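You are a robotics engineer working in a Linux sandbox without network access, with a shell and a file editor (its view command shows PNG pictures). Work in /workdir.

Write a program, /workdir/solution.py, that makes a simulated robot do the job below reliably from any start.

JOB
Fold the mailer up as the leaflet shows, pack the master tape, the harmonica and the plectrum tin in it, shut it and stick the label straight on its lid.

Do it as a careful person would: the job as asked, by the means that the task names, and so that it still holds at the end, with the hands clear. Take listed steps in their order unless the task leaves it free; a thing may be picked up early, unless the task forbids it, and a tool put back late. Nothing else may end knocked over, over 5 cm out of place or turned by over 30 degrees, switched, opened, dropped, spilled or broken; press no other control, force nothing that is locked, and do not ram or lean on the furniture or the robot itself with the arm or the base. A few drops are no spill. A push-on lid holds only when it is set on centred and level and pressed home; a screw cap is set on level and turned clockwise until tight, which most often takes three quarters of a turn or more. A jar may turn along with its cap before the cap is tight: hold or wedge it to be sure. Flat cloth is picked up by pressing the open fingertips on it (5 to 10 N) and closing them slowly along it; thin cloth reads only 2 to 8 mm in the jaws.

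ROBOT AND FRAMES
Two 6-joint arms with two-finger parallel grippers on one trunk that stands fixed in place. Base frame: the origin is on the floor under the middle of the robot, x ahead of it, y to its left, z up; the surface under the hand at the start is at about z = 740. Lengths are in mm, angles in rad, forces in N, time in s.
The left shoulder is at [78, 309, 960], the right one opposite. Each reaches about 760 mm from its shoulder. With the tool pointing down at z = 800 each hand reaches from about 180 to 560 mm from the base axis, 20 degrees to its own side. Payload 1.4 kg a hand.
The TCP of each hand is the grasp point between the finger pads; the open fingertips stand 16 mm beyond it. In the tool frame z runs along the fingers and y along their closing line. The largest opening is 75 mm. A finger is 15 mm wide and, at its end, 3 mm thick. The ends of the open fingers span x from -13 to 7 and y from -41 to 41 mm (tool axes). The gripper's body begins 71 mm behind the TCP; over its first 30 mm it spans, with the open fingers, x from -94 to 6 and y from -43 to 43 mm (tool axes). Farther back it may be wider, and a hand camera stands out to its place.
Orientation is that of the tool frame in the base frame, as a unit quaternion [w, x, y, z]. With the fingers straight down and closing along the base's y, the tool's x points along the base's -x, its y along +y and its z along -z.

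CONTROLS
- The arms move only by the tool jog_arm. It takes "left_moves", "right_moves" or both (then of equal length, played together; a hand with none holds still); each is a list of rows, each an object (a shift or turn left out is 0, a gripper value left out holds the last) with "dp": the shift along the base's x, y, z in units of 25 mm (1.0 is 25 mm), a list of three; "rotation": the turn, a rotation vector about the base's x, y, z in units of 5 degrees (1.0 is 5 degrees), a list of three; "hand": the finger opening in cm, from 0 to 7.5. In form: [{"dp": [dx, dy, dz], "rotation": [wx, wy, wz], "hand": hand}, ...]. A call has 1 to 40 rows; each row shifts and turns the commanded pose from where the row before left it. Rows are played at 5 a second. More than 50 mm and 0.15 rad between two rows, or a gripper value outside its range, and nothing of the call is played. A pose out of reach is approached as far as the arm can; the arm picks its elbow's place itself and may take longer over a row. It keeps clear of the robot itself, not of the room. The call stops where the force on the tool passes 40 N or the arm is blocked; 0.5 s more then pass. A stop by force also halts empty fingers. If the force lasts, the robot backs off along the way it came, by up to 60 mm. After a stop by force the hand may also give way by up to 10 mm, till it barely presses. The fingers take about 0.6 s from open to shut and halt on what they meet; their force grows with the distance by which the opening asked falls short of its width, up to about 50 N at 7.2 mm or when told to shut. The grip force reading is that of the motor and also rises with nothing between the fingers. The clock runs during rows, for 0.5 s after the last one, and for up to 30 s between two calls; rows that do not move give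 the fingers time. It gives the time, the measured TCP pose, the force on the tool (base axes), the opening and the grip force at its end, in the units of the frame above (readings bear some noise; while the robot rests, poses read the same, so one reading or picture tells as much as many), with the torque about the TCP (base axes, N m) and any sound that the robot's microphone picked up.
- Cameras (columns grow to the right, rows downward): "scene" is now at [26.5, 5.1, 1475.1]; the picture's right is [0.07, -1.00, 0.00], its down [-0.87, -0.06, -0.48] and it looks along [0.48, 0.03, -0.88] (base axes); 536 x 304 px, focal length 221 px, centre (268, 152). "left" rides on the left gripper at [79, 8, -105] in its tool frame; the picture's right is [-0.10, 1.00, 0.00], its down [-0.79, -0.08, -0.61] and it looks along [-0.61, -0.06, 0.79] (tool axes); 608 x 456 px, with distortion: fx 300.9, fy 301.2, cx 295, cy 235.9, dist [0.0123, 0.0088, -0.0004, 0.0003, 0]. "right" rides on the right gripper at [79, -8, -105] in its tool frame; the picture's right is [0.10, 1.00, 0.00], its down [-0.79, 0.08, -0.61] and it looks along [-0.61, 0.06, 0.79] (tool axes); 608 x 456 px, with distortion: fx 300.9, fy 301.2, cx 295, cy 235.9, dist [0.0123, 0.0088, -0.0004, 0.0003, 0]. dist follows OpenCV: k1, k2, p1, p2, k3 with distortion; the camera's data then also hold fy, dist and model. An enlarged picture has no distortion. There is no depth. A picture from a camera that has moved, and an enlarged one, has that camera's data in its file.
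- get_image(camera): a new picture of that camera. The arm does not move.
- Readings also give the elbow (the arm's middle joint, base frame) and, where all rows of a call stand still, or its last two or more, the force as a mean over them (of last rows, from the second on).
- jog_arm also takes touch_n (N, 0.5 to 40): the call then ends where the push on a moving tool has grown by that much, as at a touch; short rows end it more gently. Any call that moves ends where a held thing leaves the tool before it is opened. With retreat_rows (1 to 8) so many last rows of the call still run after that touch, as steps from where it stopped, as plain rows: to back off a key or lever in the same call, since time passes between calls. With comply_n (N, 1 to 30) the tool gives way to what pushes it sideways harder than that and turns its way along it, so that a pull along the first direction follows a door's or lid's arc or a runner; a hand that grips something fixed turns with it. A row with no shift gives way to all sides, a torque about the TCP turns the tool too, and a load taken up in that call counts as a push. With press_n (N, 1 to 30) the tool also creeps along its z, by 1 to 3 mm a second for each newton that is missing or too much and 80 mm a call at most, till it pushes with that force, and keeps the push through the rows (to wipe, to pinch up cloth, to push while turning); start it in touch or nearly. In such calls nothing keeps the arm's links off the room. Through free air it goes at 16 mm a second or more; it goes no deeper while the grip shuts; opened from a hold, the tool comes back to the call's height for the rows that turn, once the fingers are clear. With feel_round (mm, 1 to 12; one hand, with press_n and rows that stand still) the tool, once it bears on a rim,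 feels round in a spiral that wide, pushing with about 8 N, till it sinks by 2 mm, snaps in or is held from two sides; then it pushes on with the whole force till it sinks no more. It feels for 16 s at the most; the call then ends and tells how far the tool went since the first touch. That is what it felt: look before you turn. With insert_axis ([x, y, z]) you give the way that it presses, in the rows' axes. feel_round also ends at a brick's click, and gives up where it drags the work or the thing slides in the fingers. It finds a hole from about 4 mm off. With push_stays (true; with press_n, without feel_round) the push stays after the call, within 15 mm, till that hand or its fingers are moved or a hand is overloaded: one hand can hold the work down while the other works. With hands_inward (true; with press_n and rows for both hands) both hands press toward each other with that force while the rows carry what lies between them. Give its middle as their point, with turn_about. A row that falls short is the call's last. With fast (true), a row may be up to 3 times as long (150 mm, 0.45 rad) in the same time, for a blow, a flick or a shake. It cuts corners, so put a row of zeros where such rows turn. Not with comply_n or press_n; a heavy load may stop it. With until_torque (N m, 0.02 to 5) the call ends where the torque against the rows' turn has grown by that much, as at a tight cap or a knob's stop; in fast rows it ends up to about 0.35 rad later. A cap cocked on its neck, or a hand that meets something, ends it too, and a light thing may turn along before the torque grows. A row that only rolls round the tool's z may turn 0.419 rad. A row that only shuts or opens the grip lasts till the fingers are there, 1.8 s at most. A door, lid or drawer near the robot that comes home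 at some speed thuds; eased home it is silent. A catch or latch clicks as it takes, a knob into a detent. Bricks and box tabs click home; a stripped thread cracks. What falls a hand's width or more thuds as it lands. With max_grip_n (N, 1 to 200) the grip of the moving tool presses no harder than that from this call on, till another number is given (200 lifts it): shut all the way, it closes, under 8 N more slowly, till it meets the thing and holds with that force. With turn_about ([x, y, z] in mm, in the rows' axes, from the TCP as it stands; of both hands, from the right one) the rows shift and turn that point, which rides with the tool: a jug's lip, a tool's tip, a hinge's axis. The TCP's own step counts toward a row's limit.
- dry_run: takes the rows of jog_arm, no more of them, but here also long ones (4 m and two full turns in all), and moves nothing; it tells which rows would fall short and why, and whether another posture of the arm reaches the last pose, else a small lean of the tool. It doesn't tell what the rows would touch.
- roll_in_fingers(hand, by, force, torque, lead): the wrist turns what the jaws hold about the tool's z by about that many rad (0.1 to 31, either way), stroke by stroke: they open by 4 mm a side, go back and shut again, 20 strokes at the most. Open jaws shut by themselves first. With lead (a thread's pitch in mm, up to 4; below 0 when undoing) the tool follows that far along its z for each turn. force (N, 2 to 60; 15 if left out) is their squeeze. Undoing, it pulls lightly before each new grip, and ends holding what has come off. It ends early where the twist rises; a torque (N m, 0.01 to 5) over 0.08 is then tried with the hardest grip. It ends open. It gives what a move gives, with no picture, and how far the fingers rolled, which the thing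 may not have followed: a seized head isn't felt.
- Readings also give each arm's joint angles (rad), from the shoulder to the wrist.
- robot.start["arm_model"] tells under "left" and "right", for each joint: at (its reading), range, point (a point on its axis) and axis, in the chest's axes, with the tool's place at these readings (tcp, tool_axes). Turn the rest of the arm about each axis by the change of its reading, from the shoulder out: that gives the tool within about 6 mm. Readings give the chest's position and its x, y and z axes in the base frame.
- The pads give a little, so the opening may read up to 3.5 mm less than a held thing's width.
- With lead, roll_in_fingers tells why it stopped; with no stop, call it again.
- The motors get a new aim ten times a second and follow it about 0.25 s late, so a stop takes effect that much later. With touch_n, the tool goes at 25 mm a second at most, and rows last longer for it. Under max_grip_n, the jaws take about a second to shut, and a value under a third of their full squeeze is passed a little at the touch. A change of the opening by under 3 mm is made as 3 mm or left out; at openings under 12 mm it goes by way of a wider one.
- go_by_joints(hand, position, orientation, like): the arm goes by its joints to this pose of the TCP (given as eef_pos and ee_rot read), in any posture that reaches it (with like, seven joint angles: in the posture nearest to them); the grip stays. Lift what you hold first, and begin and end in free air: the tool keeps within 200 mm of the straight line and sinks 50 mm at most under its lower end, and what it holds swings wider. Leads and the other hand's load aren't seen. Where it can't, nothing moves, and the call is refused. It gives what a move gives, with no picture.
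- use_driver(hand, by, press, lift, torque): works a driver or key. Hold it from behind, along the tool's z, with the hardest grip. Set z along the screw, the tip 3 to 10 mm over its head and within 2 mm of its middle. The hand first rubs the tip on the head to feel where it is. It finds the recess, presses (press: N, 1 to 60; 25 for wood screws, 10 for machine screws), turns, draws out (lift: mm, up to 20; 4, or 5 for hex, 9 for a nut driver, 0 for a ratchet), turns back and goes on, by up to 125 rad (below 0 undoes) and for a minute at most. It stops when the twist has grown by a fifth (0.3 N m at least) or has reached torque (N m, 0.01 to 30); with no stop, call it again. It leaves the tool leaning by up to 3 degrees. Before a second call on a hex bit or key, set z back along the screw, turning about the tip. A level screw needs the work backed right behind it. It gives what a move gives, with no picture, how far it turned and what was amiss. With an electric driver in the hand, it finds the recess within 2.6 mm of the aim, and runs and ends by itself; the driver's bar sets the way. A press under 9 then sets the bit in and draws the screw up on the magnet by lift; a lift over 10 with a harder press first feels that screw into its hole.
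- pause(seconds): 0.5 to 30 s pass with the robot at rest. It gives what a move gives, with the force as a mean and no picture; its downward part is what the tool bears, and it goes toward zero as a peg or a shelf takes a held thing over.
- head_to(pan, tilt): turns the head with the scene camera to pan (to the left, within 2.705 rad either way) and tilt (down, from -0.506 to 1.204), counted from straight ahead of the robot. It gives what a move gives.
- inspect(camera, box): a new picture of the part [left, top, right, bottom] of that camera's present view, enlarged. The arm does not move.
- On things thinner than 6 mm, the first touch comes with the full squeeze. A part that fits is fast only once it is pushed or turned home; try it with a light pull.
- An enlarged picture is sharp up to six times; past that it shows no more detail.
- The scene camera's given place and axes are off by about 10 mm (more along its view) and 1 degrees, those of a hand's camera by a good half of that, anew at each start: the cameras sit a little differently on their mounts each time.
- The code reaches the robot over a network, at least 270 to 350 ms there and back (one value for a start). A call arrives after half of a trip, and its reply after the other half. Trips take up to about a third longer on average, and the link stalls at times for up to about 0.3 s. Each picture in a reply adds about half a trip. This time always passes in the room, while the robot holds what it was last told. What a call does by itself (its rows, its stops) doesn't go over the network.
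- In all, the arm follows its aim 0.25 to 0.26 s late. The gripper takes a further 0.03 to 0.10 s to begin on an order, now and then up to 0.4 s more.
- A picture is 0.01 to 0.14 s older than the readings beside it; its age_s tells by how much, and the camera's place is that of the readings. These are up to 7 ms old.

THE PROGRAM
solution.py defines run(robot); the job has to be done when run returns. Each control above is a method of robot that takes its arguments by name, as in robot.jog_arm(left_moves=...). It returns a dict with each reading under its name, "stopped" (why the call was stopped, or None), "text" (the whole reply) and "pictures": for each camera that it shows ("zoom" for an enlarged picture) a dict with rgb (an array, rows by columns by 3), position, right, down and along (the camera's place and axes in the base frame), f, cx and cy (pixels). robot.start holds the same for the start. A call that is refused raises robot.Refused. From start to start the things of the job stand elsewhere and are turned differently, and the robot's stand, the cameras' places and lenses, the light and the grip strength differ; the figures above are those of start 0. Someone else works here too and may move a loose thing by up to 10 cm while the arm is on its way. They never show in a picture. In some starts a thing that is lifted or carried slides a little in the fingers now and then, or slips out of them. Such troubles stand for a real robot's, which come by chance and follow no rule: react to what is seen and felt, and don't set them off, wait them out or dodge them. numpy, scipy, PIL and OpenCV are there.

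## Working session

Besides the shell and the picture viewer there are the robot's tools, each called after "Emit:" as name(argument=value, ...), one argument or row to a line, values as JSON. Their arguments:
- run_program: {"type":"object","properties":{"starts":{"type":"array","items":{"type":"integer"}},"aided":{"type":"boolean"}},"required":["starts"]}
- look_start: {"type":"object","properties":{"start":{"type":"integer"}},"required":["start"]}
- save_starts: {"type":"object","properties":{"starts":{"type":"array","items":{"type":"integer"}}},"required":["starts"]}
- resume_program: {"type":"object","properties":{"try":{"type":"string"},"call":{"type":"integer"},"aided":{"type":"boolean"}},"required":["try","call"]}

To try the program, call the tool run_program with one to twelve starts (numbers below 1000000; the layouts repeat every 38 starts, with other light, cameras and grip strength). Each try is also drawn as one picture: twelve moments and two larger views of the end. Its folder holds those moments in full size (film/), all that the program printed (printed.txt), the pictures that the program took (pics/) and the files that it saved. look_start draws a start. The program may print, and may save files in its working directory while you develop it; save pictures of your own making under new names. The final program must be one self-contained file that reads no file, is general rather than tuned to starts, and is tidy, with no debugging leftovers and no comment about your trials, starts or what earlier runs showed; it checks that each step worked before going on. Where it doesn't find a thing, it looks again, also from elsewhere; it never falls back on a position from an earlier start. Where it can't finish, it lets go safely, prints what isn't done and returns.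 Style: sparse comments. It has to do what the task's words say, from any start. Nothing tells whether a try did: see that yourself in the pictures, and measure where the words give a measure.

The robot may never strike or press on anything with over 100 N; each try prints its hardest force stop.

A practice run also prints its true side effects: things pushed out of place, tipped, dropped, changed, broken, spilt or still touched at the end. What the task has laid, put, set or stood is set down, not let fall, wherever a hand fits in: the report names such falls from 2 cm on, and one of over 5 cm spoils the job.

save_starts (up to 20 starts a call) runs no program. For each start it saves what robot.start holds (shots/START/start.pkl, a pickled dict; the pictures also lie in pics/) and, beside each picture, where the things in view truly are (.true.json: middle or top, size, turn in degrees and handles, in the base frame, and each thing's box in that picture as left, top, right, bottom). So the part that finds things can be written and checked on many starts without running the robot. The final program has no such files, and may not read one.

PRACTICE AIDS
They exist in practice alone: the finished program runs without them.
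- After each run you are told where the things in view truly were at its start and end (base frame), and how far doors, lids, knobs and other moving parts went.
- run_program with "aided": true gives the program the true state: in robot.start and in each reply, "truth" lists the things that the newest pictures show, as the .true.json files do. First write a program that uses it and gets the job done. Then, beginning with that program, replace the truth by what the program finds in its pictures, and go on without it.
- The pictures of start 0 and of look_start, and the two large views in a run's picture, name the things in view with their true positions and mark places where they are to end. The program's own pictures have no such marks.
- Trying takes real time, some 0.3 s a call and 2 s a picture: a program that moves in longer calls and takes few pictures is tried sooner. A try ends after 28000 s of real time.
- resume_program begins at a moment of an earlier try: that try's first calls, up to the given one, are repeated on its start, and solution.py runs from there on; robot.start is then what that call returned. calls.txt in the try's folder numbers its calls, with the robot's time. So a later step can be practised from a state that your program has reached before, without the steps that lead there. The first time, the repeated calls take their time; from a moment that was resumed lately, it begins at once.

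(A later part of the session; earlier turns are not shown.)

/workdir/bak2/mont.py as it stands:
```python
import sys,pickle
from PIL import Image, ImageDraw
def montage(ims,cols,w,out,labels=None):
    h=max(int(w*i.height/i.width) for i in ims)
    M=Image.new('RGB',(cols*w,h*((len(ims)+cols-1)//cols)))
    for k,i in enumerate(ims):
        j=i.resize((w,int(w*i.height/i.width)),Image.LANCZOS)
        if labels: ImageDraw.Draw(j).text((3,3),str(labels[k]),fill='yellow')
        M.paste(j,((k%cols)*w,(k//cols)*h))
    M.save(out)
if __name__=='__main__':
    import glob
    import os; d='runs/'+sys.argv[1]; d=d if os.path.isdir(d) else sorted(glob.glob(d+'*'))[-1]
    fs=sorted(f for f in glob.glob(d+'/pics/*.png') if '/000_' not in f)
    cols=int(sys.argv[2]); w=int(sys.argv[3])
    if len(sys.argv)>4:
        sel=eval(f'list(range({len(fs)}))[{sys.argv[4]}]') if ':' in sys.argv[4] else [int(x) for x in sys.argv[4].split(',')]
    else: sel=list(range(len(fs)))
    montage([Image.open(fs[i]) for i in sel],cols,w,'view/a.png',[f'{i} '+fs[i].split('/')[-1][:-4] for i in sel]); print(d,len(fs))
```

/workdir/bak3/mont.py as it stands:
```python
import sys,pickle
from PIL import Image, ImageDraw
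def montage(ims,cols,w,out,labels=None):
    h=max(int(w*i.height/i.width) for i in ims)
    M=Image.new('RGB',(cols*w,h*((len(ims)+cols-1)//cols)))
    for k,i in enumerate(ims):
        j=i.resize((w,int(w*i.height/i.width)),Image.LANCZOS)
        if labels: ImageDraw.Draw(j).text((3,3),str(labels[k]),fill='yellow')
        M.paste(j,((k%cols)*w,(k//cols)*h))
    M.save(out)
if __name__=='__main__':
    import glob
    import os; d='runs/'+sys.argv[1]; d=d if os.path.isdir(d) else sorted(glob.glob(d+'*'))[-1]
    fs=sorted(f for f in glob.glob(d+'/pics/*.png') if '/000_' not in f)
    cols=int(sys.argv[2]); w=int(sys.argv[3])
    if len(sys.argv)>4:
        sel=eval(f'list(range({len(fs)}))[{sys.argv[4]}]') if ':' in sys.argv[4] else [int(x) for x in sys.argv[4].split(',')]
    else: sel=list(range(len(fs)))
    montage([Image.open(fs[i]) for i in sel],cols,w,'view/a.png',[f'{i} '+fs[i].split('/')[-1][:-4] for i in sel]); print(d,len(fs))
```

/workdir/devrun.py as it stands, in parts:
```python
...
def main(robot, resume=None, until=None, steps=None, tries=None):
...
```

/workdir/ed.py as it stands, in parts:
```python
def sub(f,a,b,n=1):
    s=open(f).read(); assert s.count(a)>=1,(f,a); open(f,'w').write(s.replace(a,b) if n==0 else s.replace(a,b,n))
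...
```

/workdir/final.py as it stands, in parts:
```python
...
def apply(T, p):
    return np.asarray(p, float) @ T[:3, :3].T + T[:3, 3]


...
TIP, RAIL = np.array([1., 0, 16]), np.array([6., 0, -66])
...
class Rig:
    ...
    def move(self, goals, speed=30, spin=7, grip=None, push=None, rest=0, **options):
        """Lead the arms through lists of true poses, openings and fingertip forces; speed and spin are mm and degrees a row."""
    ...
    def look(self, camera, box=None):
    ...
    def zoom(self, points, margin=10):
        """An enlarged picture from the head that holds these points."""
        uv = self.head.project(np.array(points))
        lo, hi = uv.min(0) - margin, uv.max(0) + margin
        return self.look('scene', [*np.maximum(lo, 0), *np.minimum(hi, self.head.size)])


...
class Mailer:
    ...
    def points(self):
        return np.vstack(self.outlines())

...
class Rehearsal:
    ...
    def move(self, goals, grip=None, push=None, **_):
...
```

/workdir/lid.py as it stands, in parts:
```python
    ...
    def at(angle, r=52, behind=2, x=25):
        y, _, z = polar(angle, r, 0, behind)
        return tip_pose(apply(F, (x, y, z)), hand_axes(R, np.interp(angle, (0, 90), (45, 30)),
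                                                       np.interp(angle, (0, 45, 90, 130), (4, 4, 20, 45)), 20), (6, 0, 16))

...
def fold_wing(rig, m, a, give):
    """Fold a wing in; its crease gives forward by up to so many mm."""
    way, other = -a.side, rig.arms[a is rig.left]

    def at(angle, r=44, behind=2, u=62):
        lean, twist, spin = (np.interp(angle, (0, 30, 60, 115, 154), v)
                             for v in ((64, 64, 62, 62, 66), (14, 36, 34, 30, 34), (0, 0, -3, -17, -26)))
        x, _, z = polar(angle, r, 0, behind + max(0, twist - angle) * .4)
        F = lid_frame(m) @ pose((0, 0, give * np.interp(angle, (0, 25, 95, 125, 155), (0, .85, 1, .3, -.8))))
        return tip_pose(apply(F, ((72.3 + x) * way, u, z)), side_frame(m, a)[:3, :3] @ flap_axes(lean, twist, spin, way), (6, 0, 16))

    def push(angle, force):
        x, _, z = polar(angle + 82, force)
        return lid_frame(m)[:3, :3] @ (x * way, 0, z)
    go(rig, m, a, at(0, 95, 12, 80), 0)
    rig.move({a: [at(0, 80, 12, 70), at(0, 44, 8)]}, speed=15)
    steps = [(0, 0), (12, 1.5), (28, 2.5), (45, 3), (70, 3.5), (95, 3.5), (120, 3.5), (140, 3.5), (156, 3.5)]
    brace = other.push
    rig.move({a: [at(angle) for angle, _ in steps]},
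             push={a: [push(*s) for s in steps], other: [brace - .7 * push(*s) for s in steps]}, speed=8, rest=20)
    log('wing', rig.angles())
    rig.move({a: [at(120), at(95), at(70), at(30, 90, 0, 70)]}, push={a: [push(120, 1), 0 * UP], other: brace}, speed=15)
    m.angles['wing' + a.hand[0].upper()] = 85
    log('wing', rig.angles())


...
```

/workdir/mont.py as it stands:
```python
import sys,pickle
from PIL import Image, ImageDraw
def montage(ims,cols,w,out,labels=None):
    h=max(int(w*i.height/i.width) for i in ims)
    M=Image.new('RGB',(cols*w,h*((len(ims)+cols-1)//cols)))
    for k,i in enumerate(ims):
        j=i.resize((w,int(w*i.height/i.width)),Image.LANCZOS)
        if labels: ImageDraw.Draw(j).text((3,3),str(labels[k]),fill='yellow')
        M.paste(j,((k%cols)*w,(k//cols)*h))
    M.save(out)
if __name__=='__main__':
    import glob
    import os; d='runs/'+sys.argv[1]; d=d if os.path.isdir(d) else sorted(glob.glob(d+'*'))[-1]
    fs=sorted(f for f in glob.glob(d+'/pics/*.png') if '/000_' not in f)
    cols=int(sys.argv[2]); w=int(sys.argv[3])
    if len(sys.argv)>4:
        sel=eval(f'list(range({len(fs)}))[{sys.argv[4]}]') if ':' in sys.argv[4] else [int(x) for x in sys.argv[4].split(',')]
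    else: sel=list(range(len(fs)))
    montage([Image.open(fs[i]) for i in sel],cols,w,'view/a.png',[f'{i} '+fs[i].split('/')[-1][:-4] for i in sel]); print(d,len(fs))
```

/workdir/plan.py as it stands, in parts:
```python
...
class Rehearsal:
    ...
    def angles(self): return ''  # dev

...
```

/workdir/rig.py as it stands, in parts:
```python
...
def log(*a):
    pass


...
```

```bash
cd /workdir; wc -l runs/085_start122/calls.txt; sed -n 300,460p runs/085_start122/calls.txt | cut -c1-160; ls runs/085_start122/pics | tail -120 | grep png | tr '\n' ' '
```

```text
572 runs/085_start122/calls.txt
300 748.7 s jog_arm
301 749.0 s inspect
302 749.5 s get_image
303 750.1 s get_image
304 753.9 s jog_arm
305 756.0 s jog_arm
306 757.2 s jog_arm
307 758.5 s jog_arm
308 760.1 s jog_arm
309 762.8 s jog_arm
310 769.2 s jog_arm
311 769.5 s inspect
312 770.0 s get_image
313 771.1 s inspect
314 772.7 s jog_arm
315 773.0 s inspect
316 773.7 s inspect
317 774.3 s inspect
318 778.0 s jog_arm
319 778.3 s get_image
320 780.5 s jog_arm
321 782.3 s jog_arm
322 785.6 s jog_arm
323 787.4 s jog_arm
324 794.8 s jog_arm
325 795.1 s inspect
326 795.7 s get_image
327 796.2 s get_image
328 799.7 s jog_arm
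329 801.7 s jog_arm
330 803.0 s jog_arm
331 804.2 s jog_arm
332 805.9 s jog_arm
333 808.3 s jog_arm
334 817.7 s jog_arm
335 818.1 s inspect
336 818.6 s get_image
337 819.7 s inspect
338 821.3 s jog_arm
339 821.6 s inspect
340 822.2 s inspect
341 822.8 s inspect
342 826.4 s jog_arm
343 826.7 s get_image
344 829.0 s jog_arm
345 830.8 s jog_arm
346 834.2 s jog_arm
347 836.1 s jog_arm
348 845.6 s jog_arm
349 847.6 s jog_arm
350 848.0 s inspect
351 848.5 s get_image
352 849.0 s get_image
353 852.4 s jog_arm
354 854.4 s jog_arm
355 855.7 s jog_arm
356 857.0 s jog_arm
357 858.6 s jog_arm
358 860.9 s jog_arm
359 867.2 s jog_arm
360 867.5 s inspect
361 868.0 s get_image
362 869.3 s inspect
363 870.9 s jog_arm
364 871.2 s inspect
365 874.7 s jog_arm
366 877.0 s jog_arm
367 878.8 s jog_arm
368 881.5 s jog_arm
369 883.6 s jog_arm
370 885.2 s jog_arm
371 888.5 s jog_arm
372 888.9 s inspect
373 890.4 s jog_arm
374 893.7 s jog_arm
375 895.0 s jog_arm
376 896.3 s jog_arm
377 896.6 s inspect
378 897.1 s get_image
379 897.6 s get_image
380 902.0 s jog_arm
381 902.3 s inspect
382 902.8 s get_image
383 903.4 s get_image
384 907.4 s jog_arm
385 909.4 s jog_arm
386 912.1 s jog_arm
387 914.1 s jog_arm
388 915.6 s jog_arm
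389 917.0 s jog_arm
390 918.5 s jog_arm
391 919.8 s jog_arm
392 921.2 s jog_arm
393 922.8 s jog_arm
394 924.1 s jog_arm
395 925.8 s jog_arm
396 927.0 s jog_arm
397 928.3 s jog_arm
398 930.0 s jog_arm
399 934.0 s jog_arm
400 936.7 s jog_arm
401 939.8 s jog_arm
402 941.7 s jog_arm
403 950.6 s jog_arm
404 951.7 s jog_arm
405 955.0 s jog_arm
406 956.4 s jog_arm
407 958.5 s jog_arm
408 961.4 s jog_arm
409 965.5 s jog_arm
410 965.8 s inspect
411 966.3 s get_image
412 966.8 s get_image
413 973.0 s jog_arm
414 973.3 s inspect
415 973.8 s get_image
416 974.3 s get_image
417 977.6 s jog_arm
418 979.4 s jog_arm
419 980.9 s jog_arm
420 985.0 s jog_arm
421 986.9 s jog_arm
422 995.8 s jog_arm
423 997.6 s jog_arm
424 1000.9 s jog_arm
425 1002.6 s jog_arm
426 1004.1 s jog_arm
427 1008.4 s jog_arm
428 1010.7 s jog_arm
429 1011.0 s inspect
430 1011.5 s get_image
431 1012.0 s get_image
432 1018.1 s jog_arm
433 1018.5 s inspect
434 1019.0 s get_image
435 1019.5 s get_image
436 1023.2 s jog_arm
437 1025.2 s jog_arm
438 1029.8 s jog_arm
439 1031.7 s jog_arm
440 1033.1 s jog_arm
441 1034.4 s jog_arm
442 1035.8 s jog_arm
443 1037.3 s jog_arm
444 1038.8 s jog_arm
445 1040.0 s jog_arm
446 1041.8 s jog_arm
447 1043.2 s jog_arm
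448 1044.7 s jog_arm
449 1046.0 s jog_arm
450 1047.2 s jog_arm
451 1048.6 s jog_arm
452 1049.9 s jog_arm
453 1051.1 s jog_arm
454 1052.6 s jog_arm
455 1054.6 s jog_arm
456 1056.9 s jog_arm
457 1059.3 s jog_arm
458 1061.6 s jog_arm
459 1065.1 s jog_arm
460 1068.4 s jog_arm
515_left.png 516_right.png 518_zoom.png 519_left.png 520_right.png 548_zoom.png 549_left.png 550_right.png 551_scene.png 552_zoom.png 553_left.png 554_right.png 555_scene.png 556_zoom.png 557_left.png 558_right.png 563_zoom.png 564_left.png 565_right.png 566_scene.png 567_zoom.png 568_left.png 569_right.png 570_scene.png 571_zoom.png 572_left.png 573_right.png 580_zoom.png 581_left.png 582_right.png 583_scene.png 584_zoom.png 585_left.png 586_right.png 587_scene.png 588_zoom.png 589_left.png 590_right.png 595_zoom.png 596_left.png 597_right.png 598_scene.png 599_zoom.png 600_left.png 601_right.png 602_scene.png 603_zoom.png 604_left.png 605_right.png 612_zoom.png 613_left.png 614_right.png 615_scene.png 616_zoom.png 617_left.png 618_right.png 619_scene.png 620_zoom.png 621_left.png 622_right.png 
```

```bash
cd /workdir; ls runs/085_start122/pics | grep png | tr '\n' ' ' | tail -c 2200; echo; python3 - <<'E'
import glob
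fs=sorted(f for f in glob.glob('runs/085_start122/pics/*.png') if '/000_' not in f)
for i,f in enumerate(fs):
    n=int(f.split('/')[-1][:3])
    if 415<n<525: print(i,f.split('/')[-1],end='; ')
E
```

```text
_right.png 098_zoom.png 100_left.png 101_right.png 105_zoom.png 106_left.png 107_right.png 116_zoom.png 117_left.png 118_right.png 122_zoom.png 123_left.png 124_right.png 132_zoom.png 133_left.png 134_right.png 138_zoom.png 139_left.png 140_right.png 148_zoom.png 149_left.png 150_right.png 154_zoom.png 155_left.png 156_right.png 176_zoom.png 177_left.png 178_right.png 181_zoom.png 182_left.png 183_right.png 189_zoom.png 190_left.png 191_right.png 195_zoom.png 196_left.png 197_right.png 216_zoom.png 217_left.png 218_right.png 221_zoom.png 222_left.png 223_right.png 232_zoom.png 233_left.png 234_right.png 236_zoom.png 237_left.png 238_right.png 283_zoom.png 323_zoom.png 324_left.png 325_right.png 327_zoom.png 328_zoom.png 329_zoom.png 331_right.png 340_right.png 347_zoom.png 348_left.png 349_right.png 358_zoom.png 359_left.png 360_zoom.png 362_zoom.png 363_zoom.png 364_zoom.png 366_right.png 372_zoom.png 373_left.png 374_right.png 383_zoom.png 384_left.png 385_zoom.png 387_zoom.png 388_zoom.png 389_zoom.png 391_right.png 399_zoom.png 400_left.png 401_right.png 409_zoom.png 410_left.png 411_zoom.png 413_zoom.png 421_zoom.png 427_zoom.png 428_left.png 429_right.png 431_zoom.png 432_left.png 433_right.png 461_zoom.png 462_left.png 463_right.png 465_zoom.png 466_left.png 467_right.png 481_zoom.png 482_left.png 483_right.png 485_zoom.png 486_left.png 487_right.png 514_zoom.png 515_left.png 516_right.png 518_zoom.png 519_left.png 520_right.png 548_zoom.png 549_left.png 550_right.png 551_scene.png 552_zoom.png 553_left.png 554_right.png 555_scene.png 556_zoom.png 557_left.png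 558_right.png 563_zoom.png 564_left.png 565_right.png 566_scene.png 567_zoom.png 568_left.png 569_right.png 570_scene.png 571_zoom.png 572_left.png 573_right.png 580_zoom.png 581_left.png 582_right.png 583_scene.png 584_zoom.png 585_left.png 586_right.png 587_scene.png 588_zoom.png 589_left.png 590_right.png 595_zoom.png 596_left.png 597_right.png 598_scene.png 599_zoom.png 600_left.png 601_right.png 602_scene.png 603_zoom.png 604_left.png 605_right.png 612_zoom.png 613_left.png 614_right.png 615_scene.png 616_zoom.png 617_left.png 618_right.png 619_scene.png 620_zoom.png 621_left.png 622_right.png 
120 421_zoom.png; 121 427_zoom.png; 122 428_left.png; 123 429_right.png; 124 431_zoom.png; 125 432_left.png; 126 433_right.png; 127 461_zoom.png; 128 462_left.png; 129 463_right.png; 130 465_zoom.png; 131 466_left.png; 132 467_right.png; 133 481_zoom.png; 134 482_left.png; 135 483_right.png; 136 485_zoom.png; 137 486_left.png; 138 487_right.png; 139 514_zoom.png; 140 515_left.png; 141 516_right.png; 142 518_zoom.png; 143 519_left.png; 144 520_right.png; 
```

```bash
cd /workdir; python3 mont.py 085_start122 3 500 127:142
```

```text
runs/085_start122 200
```

View /workdir/view/a.png

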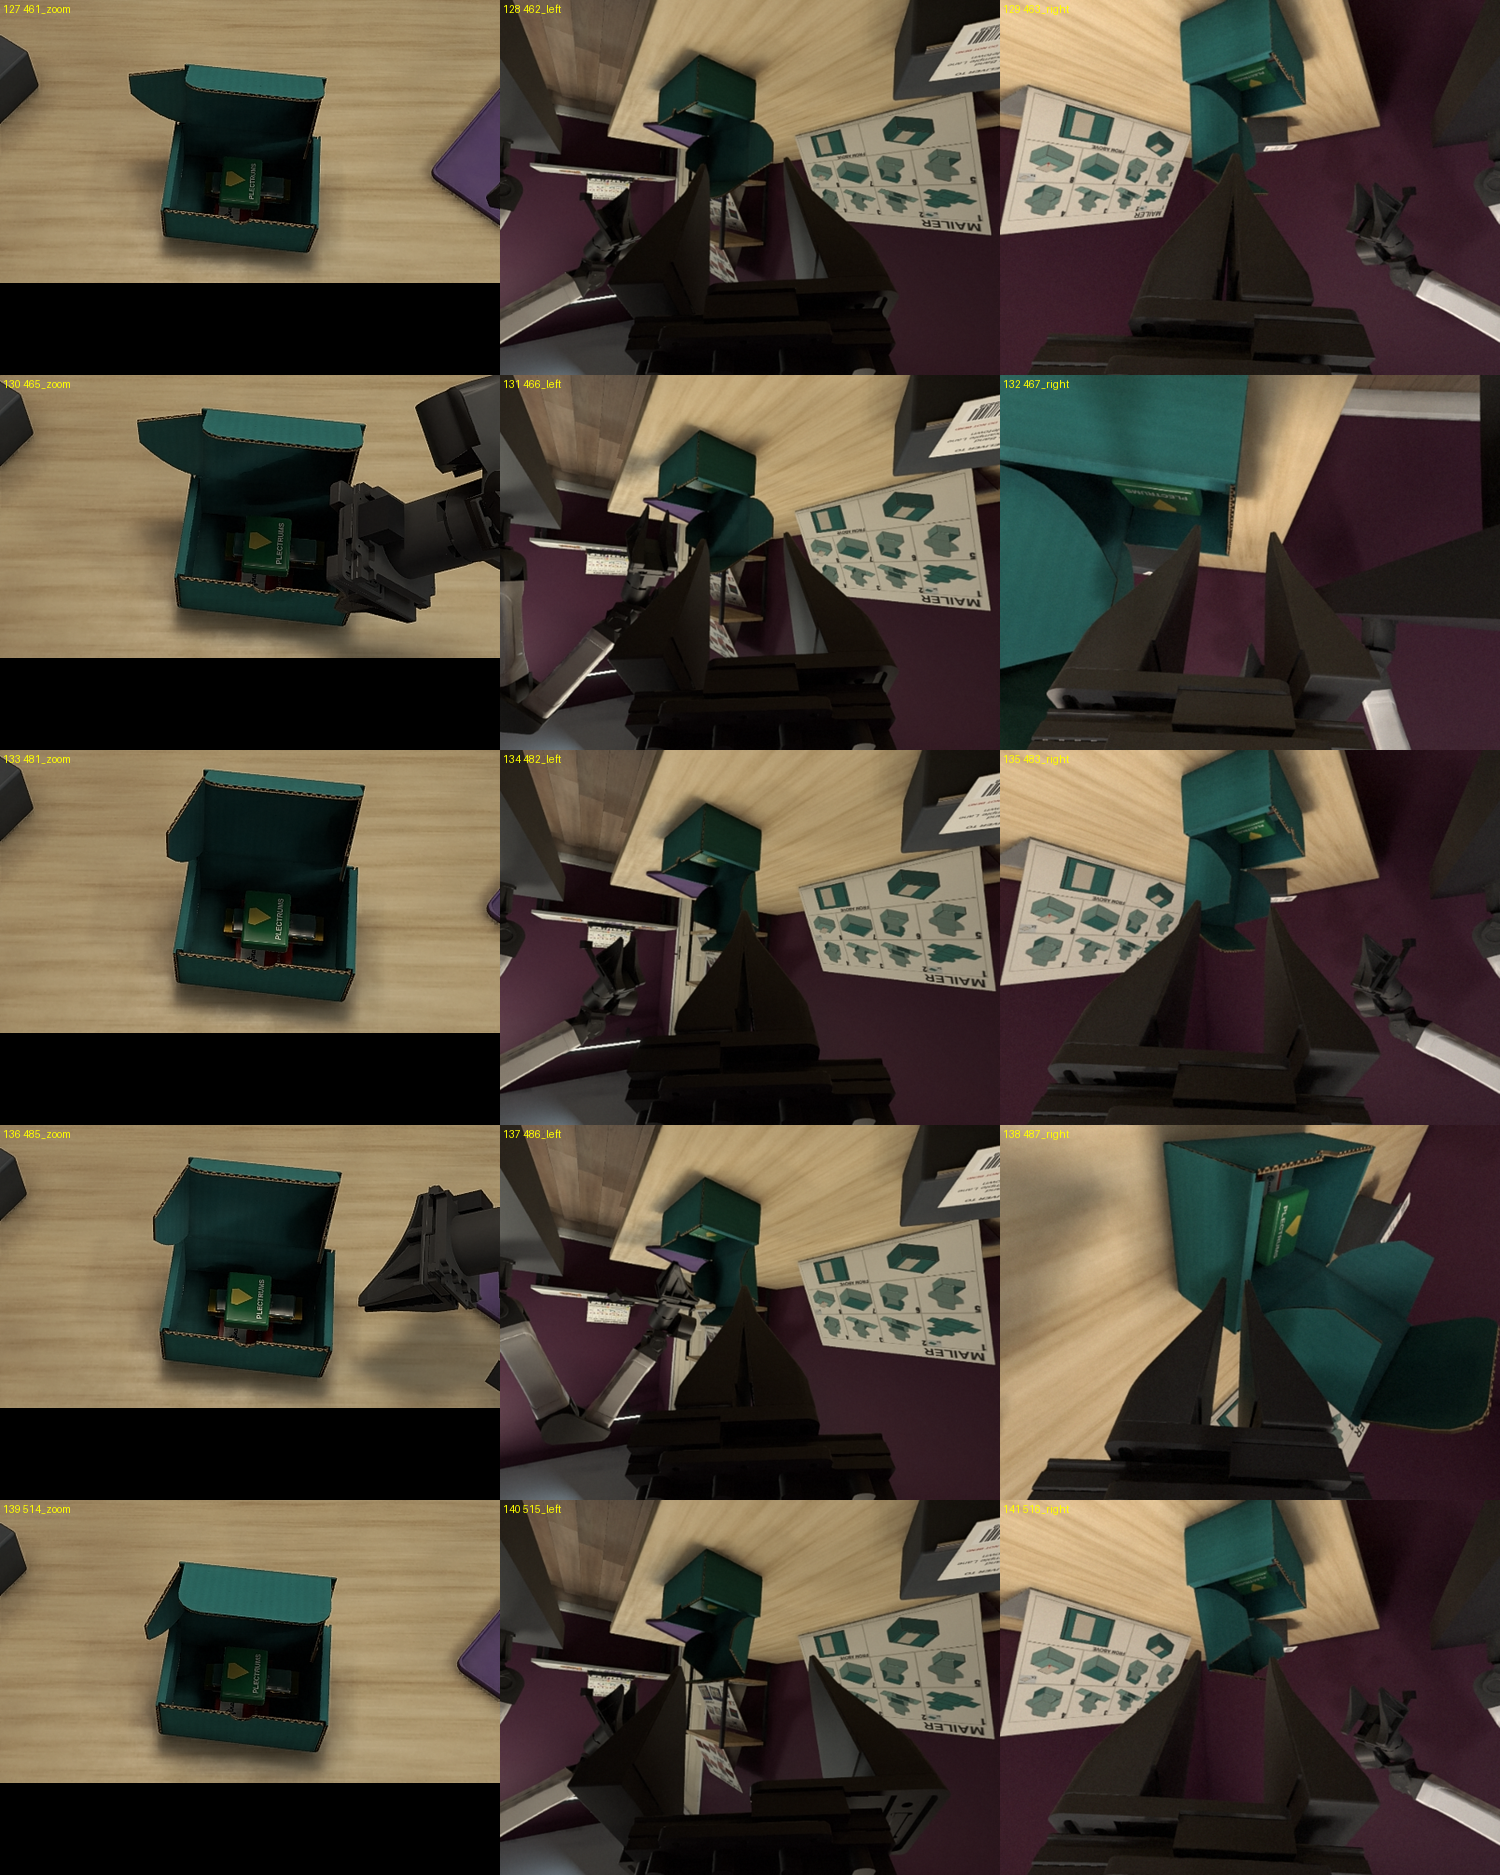

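```bash
cd /workdir; cat dev2.py | head -80; cat lg.sh; for d in runs/083_* runs/081_*; do echo $d; grep -A12 '== wing' $d/log.txt | grep -E '^wing|locate' | cut -c1-220 | sed 's/outer[^}]*//' ; done | head -90
```

```text
import pickle, os, time, sys
import rig as R_
from rig import *
np.set_printoptions(precision=1, suppress=True, linewidth=200)
def log(*a):
    f=sys._getframe(1)
    if type(f.f_locals.get('rig')).__name__=='Rehearsal': return
    with open('log.txt', 'a') as f: print(*[round(float(x),2) if isinstance(x,(float,np.floating)) else x for x in a], file=f)
R_.log=log
SHORT={'mailer front wall':'front','mailer back wall':'back','mailer lid':'lid','mailer tuck flap':'tuck'}
for s_,n_ in (('left','L'),('right','R')):
    for a_,b_ in (('outer wall','outer'),('wall top','top'),('inner wall','inner'),('front ear','fear'),('back ear','bear'),('lid wing','wing')): SHORT[f'mailer {s_} {a_}']=b_+n_
def rundir(run):
    import glob
    return f'/workdir/runs/{run}' if os.path.isdir(f'/workdir/runs/{run}') else sorted(glob.glob(f'/workdir/runs/{run}*'))[-1]
class DevRig(Rig):
    def __init__(self, robot):
        self.n=0; self.rec=[]; self.truth={t['name']:t for t in robot.start.get('truth',[])}; self.views=[]
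        super().__init__(robot)
    def call(self,name,**k):
        r=super().call(name,**k); self.n+=1
        for t in r.get('truth',[]): self.truth[t['name']]=dict(t,n=self.n)
        if r.get('stopped'): log('STOPPED',self.n,r['stopped'])
        if name=='jog_arm':
            for l in r['text'].split('\n'):
                if not l.startswith(('stops so far','stopped in','truth','time','left_','right_','chest','head','left joints','right joints')): log('  TEXT',self.n,l[:200])
        return r
    def look(self,*a,**k):
        v=super().look(*a,**k)
        self.views.append(dict(n=self.n,cam=a[0],T=v.T.copy(),f=v.f,c=v.c,k=v.k,rgb=v.rgb,hidden=v.hidden,wood=v.wood,truth=dict(self.truth),arms=[(x.at,x.opening,x.q) for x in self.arms]))
        return v
    def play(self,*a,**k):
        try: super().play(*a,**k)
        finally: self.note()
    def note(self):
        import check
        A=[check.arm_balls(x.hand,x.at,x.opening) for x in self.arms]; d=check.ball_gap(A[0][0],A[1][0]); mg=[np.degrees(min((x.q-Q_LOW).min(),(Q_HIGH-x.q).min())) for x in self.arms]
        if d<30 or min(mg)<4: log('  TIGHT',self.n,'hands',round(d),'joint margins',np.array(mg))
        self.rec.append(dict(n=self.n,t=self.reply['time'],arms=[dict(q=x.q,lag=x.lag,at=x.at,aim=x.aim,felt=x.felt,push=x.push,way=x.way,cmd=x.command) for x in self.arms],reply={a:b for a,b in self.reply.items() if a not in('pictures','truth')}))
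    def show(self,a,tag=''):
        log(tag,self.n,a.hand[0],'tip',apply(a.at,TIP),'err',apply(a.at,TIP)-apply(a.aim,TIP),'lag',np.degrees(a.lag),'F',a.felt,'open',a.opening)
    def watch(self,tag): self.look('left')
    def angles(self):
        t=self.truth.get('mailer',{}); c=t.get('centre',[0,0,0])
        return (f"@{c[0]:.0f},{c[1]:.0f},{c[2]-741:.0f},{t.get('yaw',0):.0f} " if t.get('n',0)>=self.n-1 else '')+' '.join(f"{SHORT[n]}={t['now']}" for n, t in sorted(self.truth.items()) if 'now' in t and n in SHORT and t.get('n',0)>=self.n-1 and abs(t['now'])>.15)
    def dump(self):
        pickle.dump(self.rec,open('rec.pkl','wb')); pickle.dump(self.views,open('views.pkl','wb'))
    def checkpoint(self,tag,**extra):
        d={k:v for k,v in self.__dict__.items() if k not in('robot','rec','views')}
        pickle.dump((d,extra),open(f'cp_{tag}.pkl','wb')); log('CHECKPOINT',tag,'call',self.n,'t',self.reply['time'])
    @classmethod
    def restore(cls,robot,run,tag):
        import glob
        d,extra=pickle.load(open(rundir(run)+f'/cp_{tag}.pkl','rb'))
        self=cls.__new__(cls); self.__dict__.update(d); self.robot=robot; self.rec=[]; self.views=[]
        for a in self.arms: a.lost=a.contact is TIP or np.allclose(a.contact,TIP); a.contact=TIP if a.lost else RAIL
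        extra['m'].doubts=[]
        if not hasattr(extra['m'],'latched'): extra['m'].latched=[h for h in HANDS if extra['m'].angles.get('outer'+h[0].upper(),0)>75]
        if run[:3]<='076': self.tray_home=None; self.clicks=d.get('clicks',0)
        return self,extra
def load_view(d):
    v=View(dict(rgb=d['rgb'],position=d['T'][:3,3],right=d['T'][:3,0],down=d['T'][:3,1],along=d['T'][:3,2],f=d['f'][0],fy=d['f'][1],cx=d['c'][0]+.5,cy=d['c'][1]+.5,dist=d['k']))
    v.hidden=d['hidden']; v.wood=d.get('wood'); return v

def tool_at(box,point,z,x,tip=TIP):
    R=box[:3,:3]@tool_axes(z,x)
    return pose(apply(box,point)-R@np.array(tip,float),R)
#!/bin/bash
d=runs/$1; [ -n "$1" -a -d $d ] || d=$(ls -d runs/${1}* | tail -1); echo $d; grep -v ^travel $d/log.txt | sed -E 's/ (fear|bear|outer|top|inner)[LR]=[-0-9.]+//g'
runs/083_start100
locate [400.1 -58.6] -91.43 {} moved [-0.8  1.   0.2] 689 949
wing @395,-70,1,-92 front=88.9 wingL=165.4 topL=81.6 lid=-8.7 bearR=89.5 fearR=89.5 innerR=100.2 
wing @395,-70,1,-92 back=89.0 front=89.0 wingL=96.2 topL=81.6 lid=-8.7 bearR=89.5 fearR=89.5 innerR=100.2 wingR=98.1 
locate [394.9 -59.8] -92.14 {'lid': 0, 'wingL': 95} moved [ 0.5 -4.1 -0.5] 1006 1268
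locate [394.8 -59.6] -92.19 {'lid': 0, 'wingL': 2} moved [ 0.4 -4.2 -0.5] 965 1254
runs/083_start102
locate [425.1 -60.6] -90.56 {} moved [-1.7  1.1  0.5] 723 944
wing @430,-60,0,-92 front=88.5 wingL=168.3 topL=80.8 lid=-8.2 bearR=89.5 fearR=89.5 innerR=101.1 
wing @430,-61,0,-92 back=89.0 front=88.5 wingL=98.3 topL=80.8 lid=-8.2 bearR=89.5 fearR=89.5 innerR=101.1 wingR=97.7 
locate [420.8 -63. ] -91.71 {'lid': 0, 'wingL': 93} moved [ 0.7 -3.1 -0.7] 1030 1296
locate [420.7 -62.9] -91.72 {'lid': 0, 'wingL': 0} moved [ 0.7 -3.2 -0.7] 959 1271
runs/083_start103
locate [385.4 -41.5] -96.56 {} moved [-1.4  0.9  0.1] 687 928
wing @396,-33,0,-96 front=88.2 wingL=166.8 topL=82.7 lid=-7.5 bearR=89.5 fearR=89.5 innerR=101.4 
wing @395,-32,1,-95 back=89.0 front=88.4 wingL=101.7 topL=82.7 lid=-7.5 bearR=89.5 fearR=89.5 innerR=101.4 wingR=98.1 
locate [382.  -41.8] -96.84 {'lid': 1, 'wingL': 87} moved [-0.7 -2.5 -0.2] 1000 1224
locate [381.9 -41.6] -96.85 {'lid': 1, 'wingL': 9} moved [-0.9 -2.6 -0.2] 947 1261
runs/083_start105
locate [416.6 -80.8] -91.16 {} moved [-0.1  0.7  0.2] 756 1064
wing @406,-80,0,-92 front=88.7 wingL=164.8 topL=84.1 lid=-8.4 bearR=89.5 fearR=89.5 innerR=102.6 
wing @406,-80,1,-92 back=89.0 front=88.7 wingL=96.1 topL=84.1 lid=-8.4 bearR=89.5 fearR=89.5 innerR=102.6 wingR=100.5 
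locate [413.6 -81.3] -91.93 {'lid': 1, 'wingL': 91} moved [ 0.6 -2.3 -0.6] 1042 1333
locate [413.4 -81.2] -91.93 {'lid': 1, 'wingL': -2} moved [ 0.4 -2.4 -0.6] 978 1300
runs/083_start107
locate [417.5 -19.1] -90.89 {} moved [0.2 0.7 0.2] 778 1068
wing @408,-18,0,-91 front=87.7 wingL=165.6 topL=82.8 lid=-7.6 bearR=89.5 fearR=89.5 innerR=103.5 
wing @407,-18,1,-91 back=88.9 front=87.8 wingL=96.4 topL=82.8 lid=-7.6 bearR=89.5 fearR=89.5 innerR=103.5 wingR=99.9 
locate [415.7 -18.7] -91.3 {'lid': 1, 'wingL': 87} moved [-0.2 -1.1 -0.3] 1012 1205
locate [415.6 -18.4] -91.3 {'lid': 1, 'wingL': 1} moved [-0.4 -1.2 -0.2] 964 1232
runs/083_start108
locate [403.8 -76.2] -97.11 {} moved [-0.4  0.7  0.2] 675 999
wing @405,-82,0,-98 front=88.9 wingL=162.2 topL=84.1 lid=-8.6 bearR=89.5 fearR=89.5 innerR=96.7 
wing @405,-82,0,-98 back=89.0 front=89.1 wingL=94.5 topL=84.1 lid=-8.6 bearR=89.5 fearR=89.5 innerR=96.7 wingR=99.4 
locate [398.9 -76.3] -98.01 {'lid': 1, 'wingL': 85} moved [ 0.2 -4.2 -0.7] 969 1233
locate [398.7 -76.5] -97.98 {'lid': 1, 'wingL': 10} moved [ 0.5 -4.3 -0.7] 924 1263
runs/083_start110
locate [404.9 -56.8] -97.38 {} moved [-1.3  0.8 -0.1] 754 991
wing @407,-53,0,-99 front=88.4 wingL=164.3 topL=82.5 lid=-8.6 bearR=89.5 fearR=89.5 innerR=99.3 
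wing @406,-53,1,-98 back=88.9 front=88.4 wingL=95.8 topL=82.5 lid=-8.6 bearR=89.5 fearR=89.5 innerR=99.3 wingR=98.4 
locate [401.8 -58.6] -97.85 {'lid': 0, 'wingL': 86} moved [ 0.9 -2.1 -0.5] 936 1242
locate [401.7 -58. ] -97.9 {'lid': 0, 'wingL': 9} moved [ 0.3 -2.2 -0.6] 875 1252
runs/083_start111
locate [410.8 -80.3] -91.89 {} moved [-0.3  0.2  0. ] 741 964
wing @411,-85,0,-92 front=88.5 wingL=161.9 topL=82.0 lid=-7.9 bearR=89.5 fearR=89.5 innerR=101.1 
wing @411,-85,1,-92 back=89.0 front=88.5 wingL=94.4 topL=82.0 lid=-7.9 bearR=89.5 fearR=89.5 innerR=101.1 wingR=100.6 
locate [407.3 -81.7] -92.26 {'lid': 0, 'wingL': 91} moved [ 1.2 -3.3 -0.4] 942 1255
locate [407.1 -81.2] -92.39 {'lid': 0, 'wingL': -3} moved [ 0.8 -3.5 -0.5] 891 1206
runs/083_start113
locate [419.6 -61.6] -92.09 {} moved [0.1 0.4 0.1] 782 992
wing @414,-62,0,-93 front=89.3 wingL=159.3 topL=81.3 lid=-8.6 bearR=89.5 fearR=89.5 innerR=100.0 
wing @414,-62,1,-93 back=89.1 front=89.3 wingL=92.6 topL=81.3 lid=-8.6 bearR=89.5 fearR=89.5 innerR=100.0 wingR=96.8 
locate [414.8 -61.6] -92.55 {'lid': 0, 'wingL': 91} moved [ 0.3 -4.4 -0.3] 1002 1285
locate [414.7 -61.4] -92.53 {'lid': 0, 'wingL': 7} moved [ 0.1 -4.6 -0.3] 931 1258
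runs/083_start63
locate [390.6 -58.3] -86.48 {} moved [-0.5  0.5  0.2] 766 998
wing @384,-62,0,-87 front=88.7 wingL=162.7 topL=82.3 lid=-9.1 bearR=89.5 fearR=89.5 innerR=98.4 
wing @384,-62,0,-87 back=89.0 front=88.8 wingL=95.1 topL=82.3 lid=-9.1 bearR=89.5 fearR=89.5 innerR=98.4 wingR=98.9 
runs/083_start95
locate [391.2 -16.9] -97.14 {} moved [-2.   1.1  0.4] 634 961
wing @394,-24,1,-99 front=88.7 wingL=155.2 topL=82.8 lid=-9.5 bearR=89.5 fearR=89.5 innerR=95.0 
wing @394,-25,1,-99 back=89.0 front=89.0 wingL=94.9 topL=82.8 lid=-9.5 bearR=89.5 fearR=89.5 innerR=95.1 wingR=97.5 
locate [387.1 -22.9] -98.85 {'lid': 0, 'wingL': 90} moved [ 4.4 -2.1 -1.3] 947 1247
locate [387.1 -23. ] -98.84 {'lid': 0, 'wingL': 4} moved [ 4.5 -2.1 -1.3] 850 1271
runs/083_start99
locate [415.3 -78. ] -91.62 {} moved [-0.7  0.1 -0. ] 641 907
wing @414,-71,0,-92 front=89.0 wingL=162.3 topL=83.7 lid=-8.0 bearR=89.5 fearR=89.5 innerR=101.8 
wing @414,-71,0,-92 back=89.1 front=89.0 wingL=94.4 topL=83.7 lid=-8.0 bearR=89.5 fearR=89.5 innerR=101.8 wingR=100.6 
locate [412.6 -78.7] -92.17 {'lid': 1, 'wingL': 93} moved [ 0.1 -2.6 -0.6] 972 1224
locate [412.6 -78.5] -92.2 {'lid': 1, 'wingL': -1} moved [-0.1 -2.6 -0.6] 920 1211
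runs/081_start77
runs/081_start81
runs/081_start82
runs/081_start83
locate [405.5 -36.5] -96.81 {} moved [-0.4  0.4  0.3] sd [1.  1.2 0.2] 755 1000
wing @411,-40,0,-99 front=88.6 wingL=165.6 topL=84.1 lid=-7.6 bearR=89.5 fearR=89.5 innerR=102.7 
wing @411,-40,1,-99 back=89.0 front=88.6 wingL=96.5 topL=84.1 lid=-7.6 bearR=89.5 fearR=89.5 innerR=102.7 wingR=97.7 
locate [404.8 -36.9] -98.06 {'lid': 0, 'wingL': 90} moved [ 0.1 -0.3 -0.9] sd [1.1 1.4 0.3 0.3 1.7] 1036 1239
locate [404.7 -36.8] -98.06 {'lid': 0, 'wingL': 9} moved [ 0.  -0.4 -0.9] sd [1.2 1.4 0.3 0.3 5.2] 965 1257
runs/081_start84
locate [408.2 -59. ] -91.85 {} moved [0.2 0.4 0.2] sd [1.  1.2 0.2] 753 972
wing @408,-43,0,-92 front=88.4 wingL=165.4 topL=83.7 lid=-8.8 bearR=89.5 fearR=89.5 innerR=100.1 
wing @408,-43,1,-92 back=89.0 front=88.5 wingL=96.3 topL=83.7 lid=-8.8 bearR=89.5 fearR=89.5 innerR=100.1 wingR=98.9 
locate [403.9 -59.8] -92.31 {'lid': 0, 'wingL': 96} moved [ 1.2 -3.8 -0.2] sd [1.1 1.4 0.2 0.3 2.9] 1030 1277
locate [403.9 -59.6] -92.36 {'lid': 0, 'wingL': 1} moved [ 0.9 -3.9 -0.3] sd [1.1 1.4 0.2 0.3 6. ] 972 1259
runs/081_start86
locate [404.7 -56.3] -91.54 {} moved [-0.3  0.5  0.2] sd [1.  1.2 0.2] 781 985
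wing @408,-69,0,-92 front=88.2 wingL=170.0 topL=82.6 lid=-7.9 bearR=89.5 fearR=89.5 innerR=99.4 
wing @408,-69,0,-92 back=89.0 front=88.3 wingL=99.1 topL=82.6 lid=-7.9 bearR=89.5 fearR=89.5 innerR=99.4 wingR=97.4 
locate [399.7 -56.4] -91.66 {'lid': 0, 'wingL': 93} moved [-0.1 -4.5  0.1] sd [1.1 1.3 0.2 0.3 1.8] 1007 1288
```

```bash
cd /workdir; cat ed.py
python3 - <<'E'
from ed import *
sub('lid.py',"""    log('wing', rig.angles())
    rig.move({a: [at(120)""","""    log('wing', apply(a.at, TIP) - apply(a.aim, TIP), apply(other.at, TIP) - apply(other.aim, TIP), a.felt, rig.angles())
    isinstance(rig, Rehearsal) or (rig.zoom(m.points()), rig.look('left'), rig.look('right'))  # dev
    rig.move({a: [at(120)""")
E
cat > solution.py <<'E'
import sys; sys.path.insert(0,'/workdir')
from devrun import *
def run(robot): main(robot)
E
```

```text
def sub(f,a,b,n=1):
    s=open(f).read(); assert s.count(a)>=1,(f,a); open(f,'w').write(s.replace(a,b) if n==0 else s.replace(a,b,n))
def cut(f,a,b,new):
    s=open(f).read(); i=s.index(a); j=len(s) if b is None else s.index(b,i+1); open(f,'w').write(s[:i]+new+s[j:])
```

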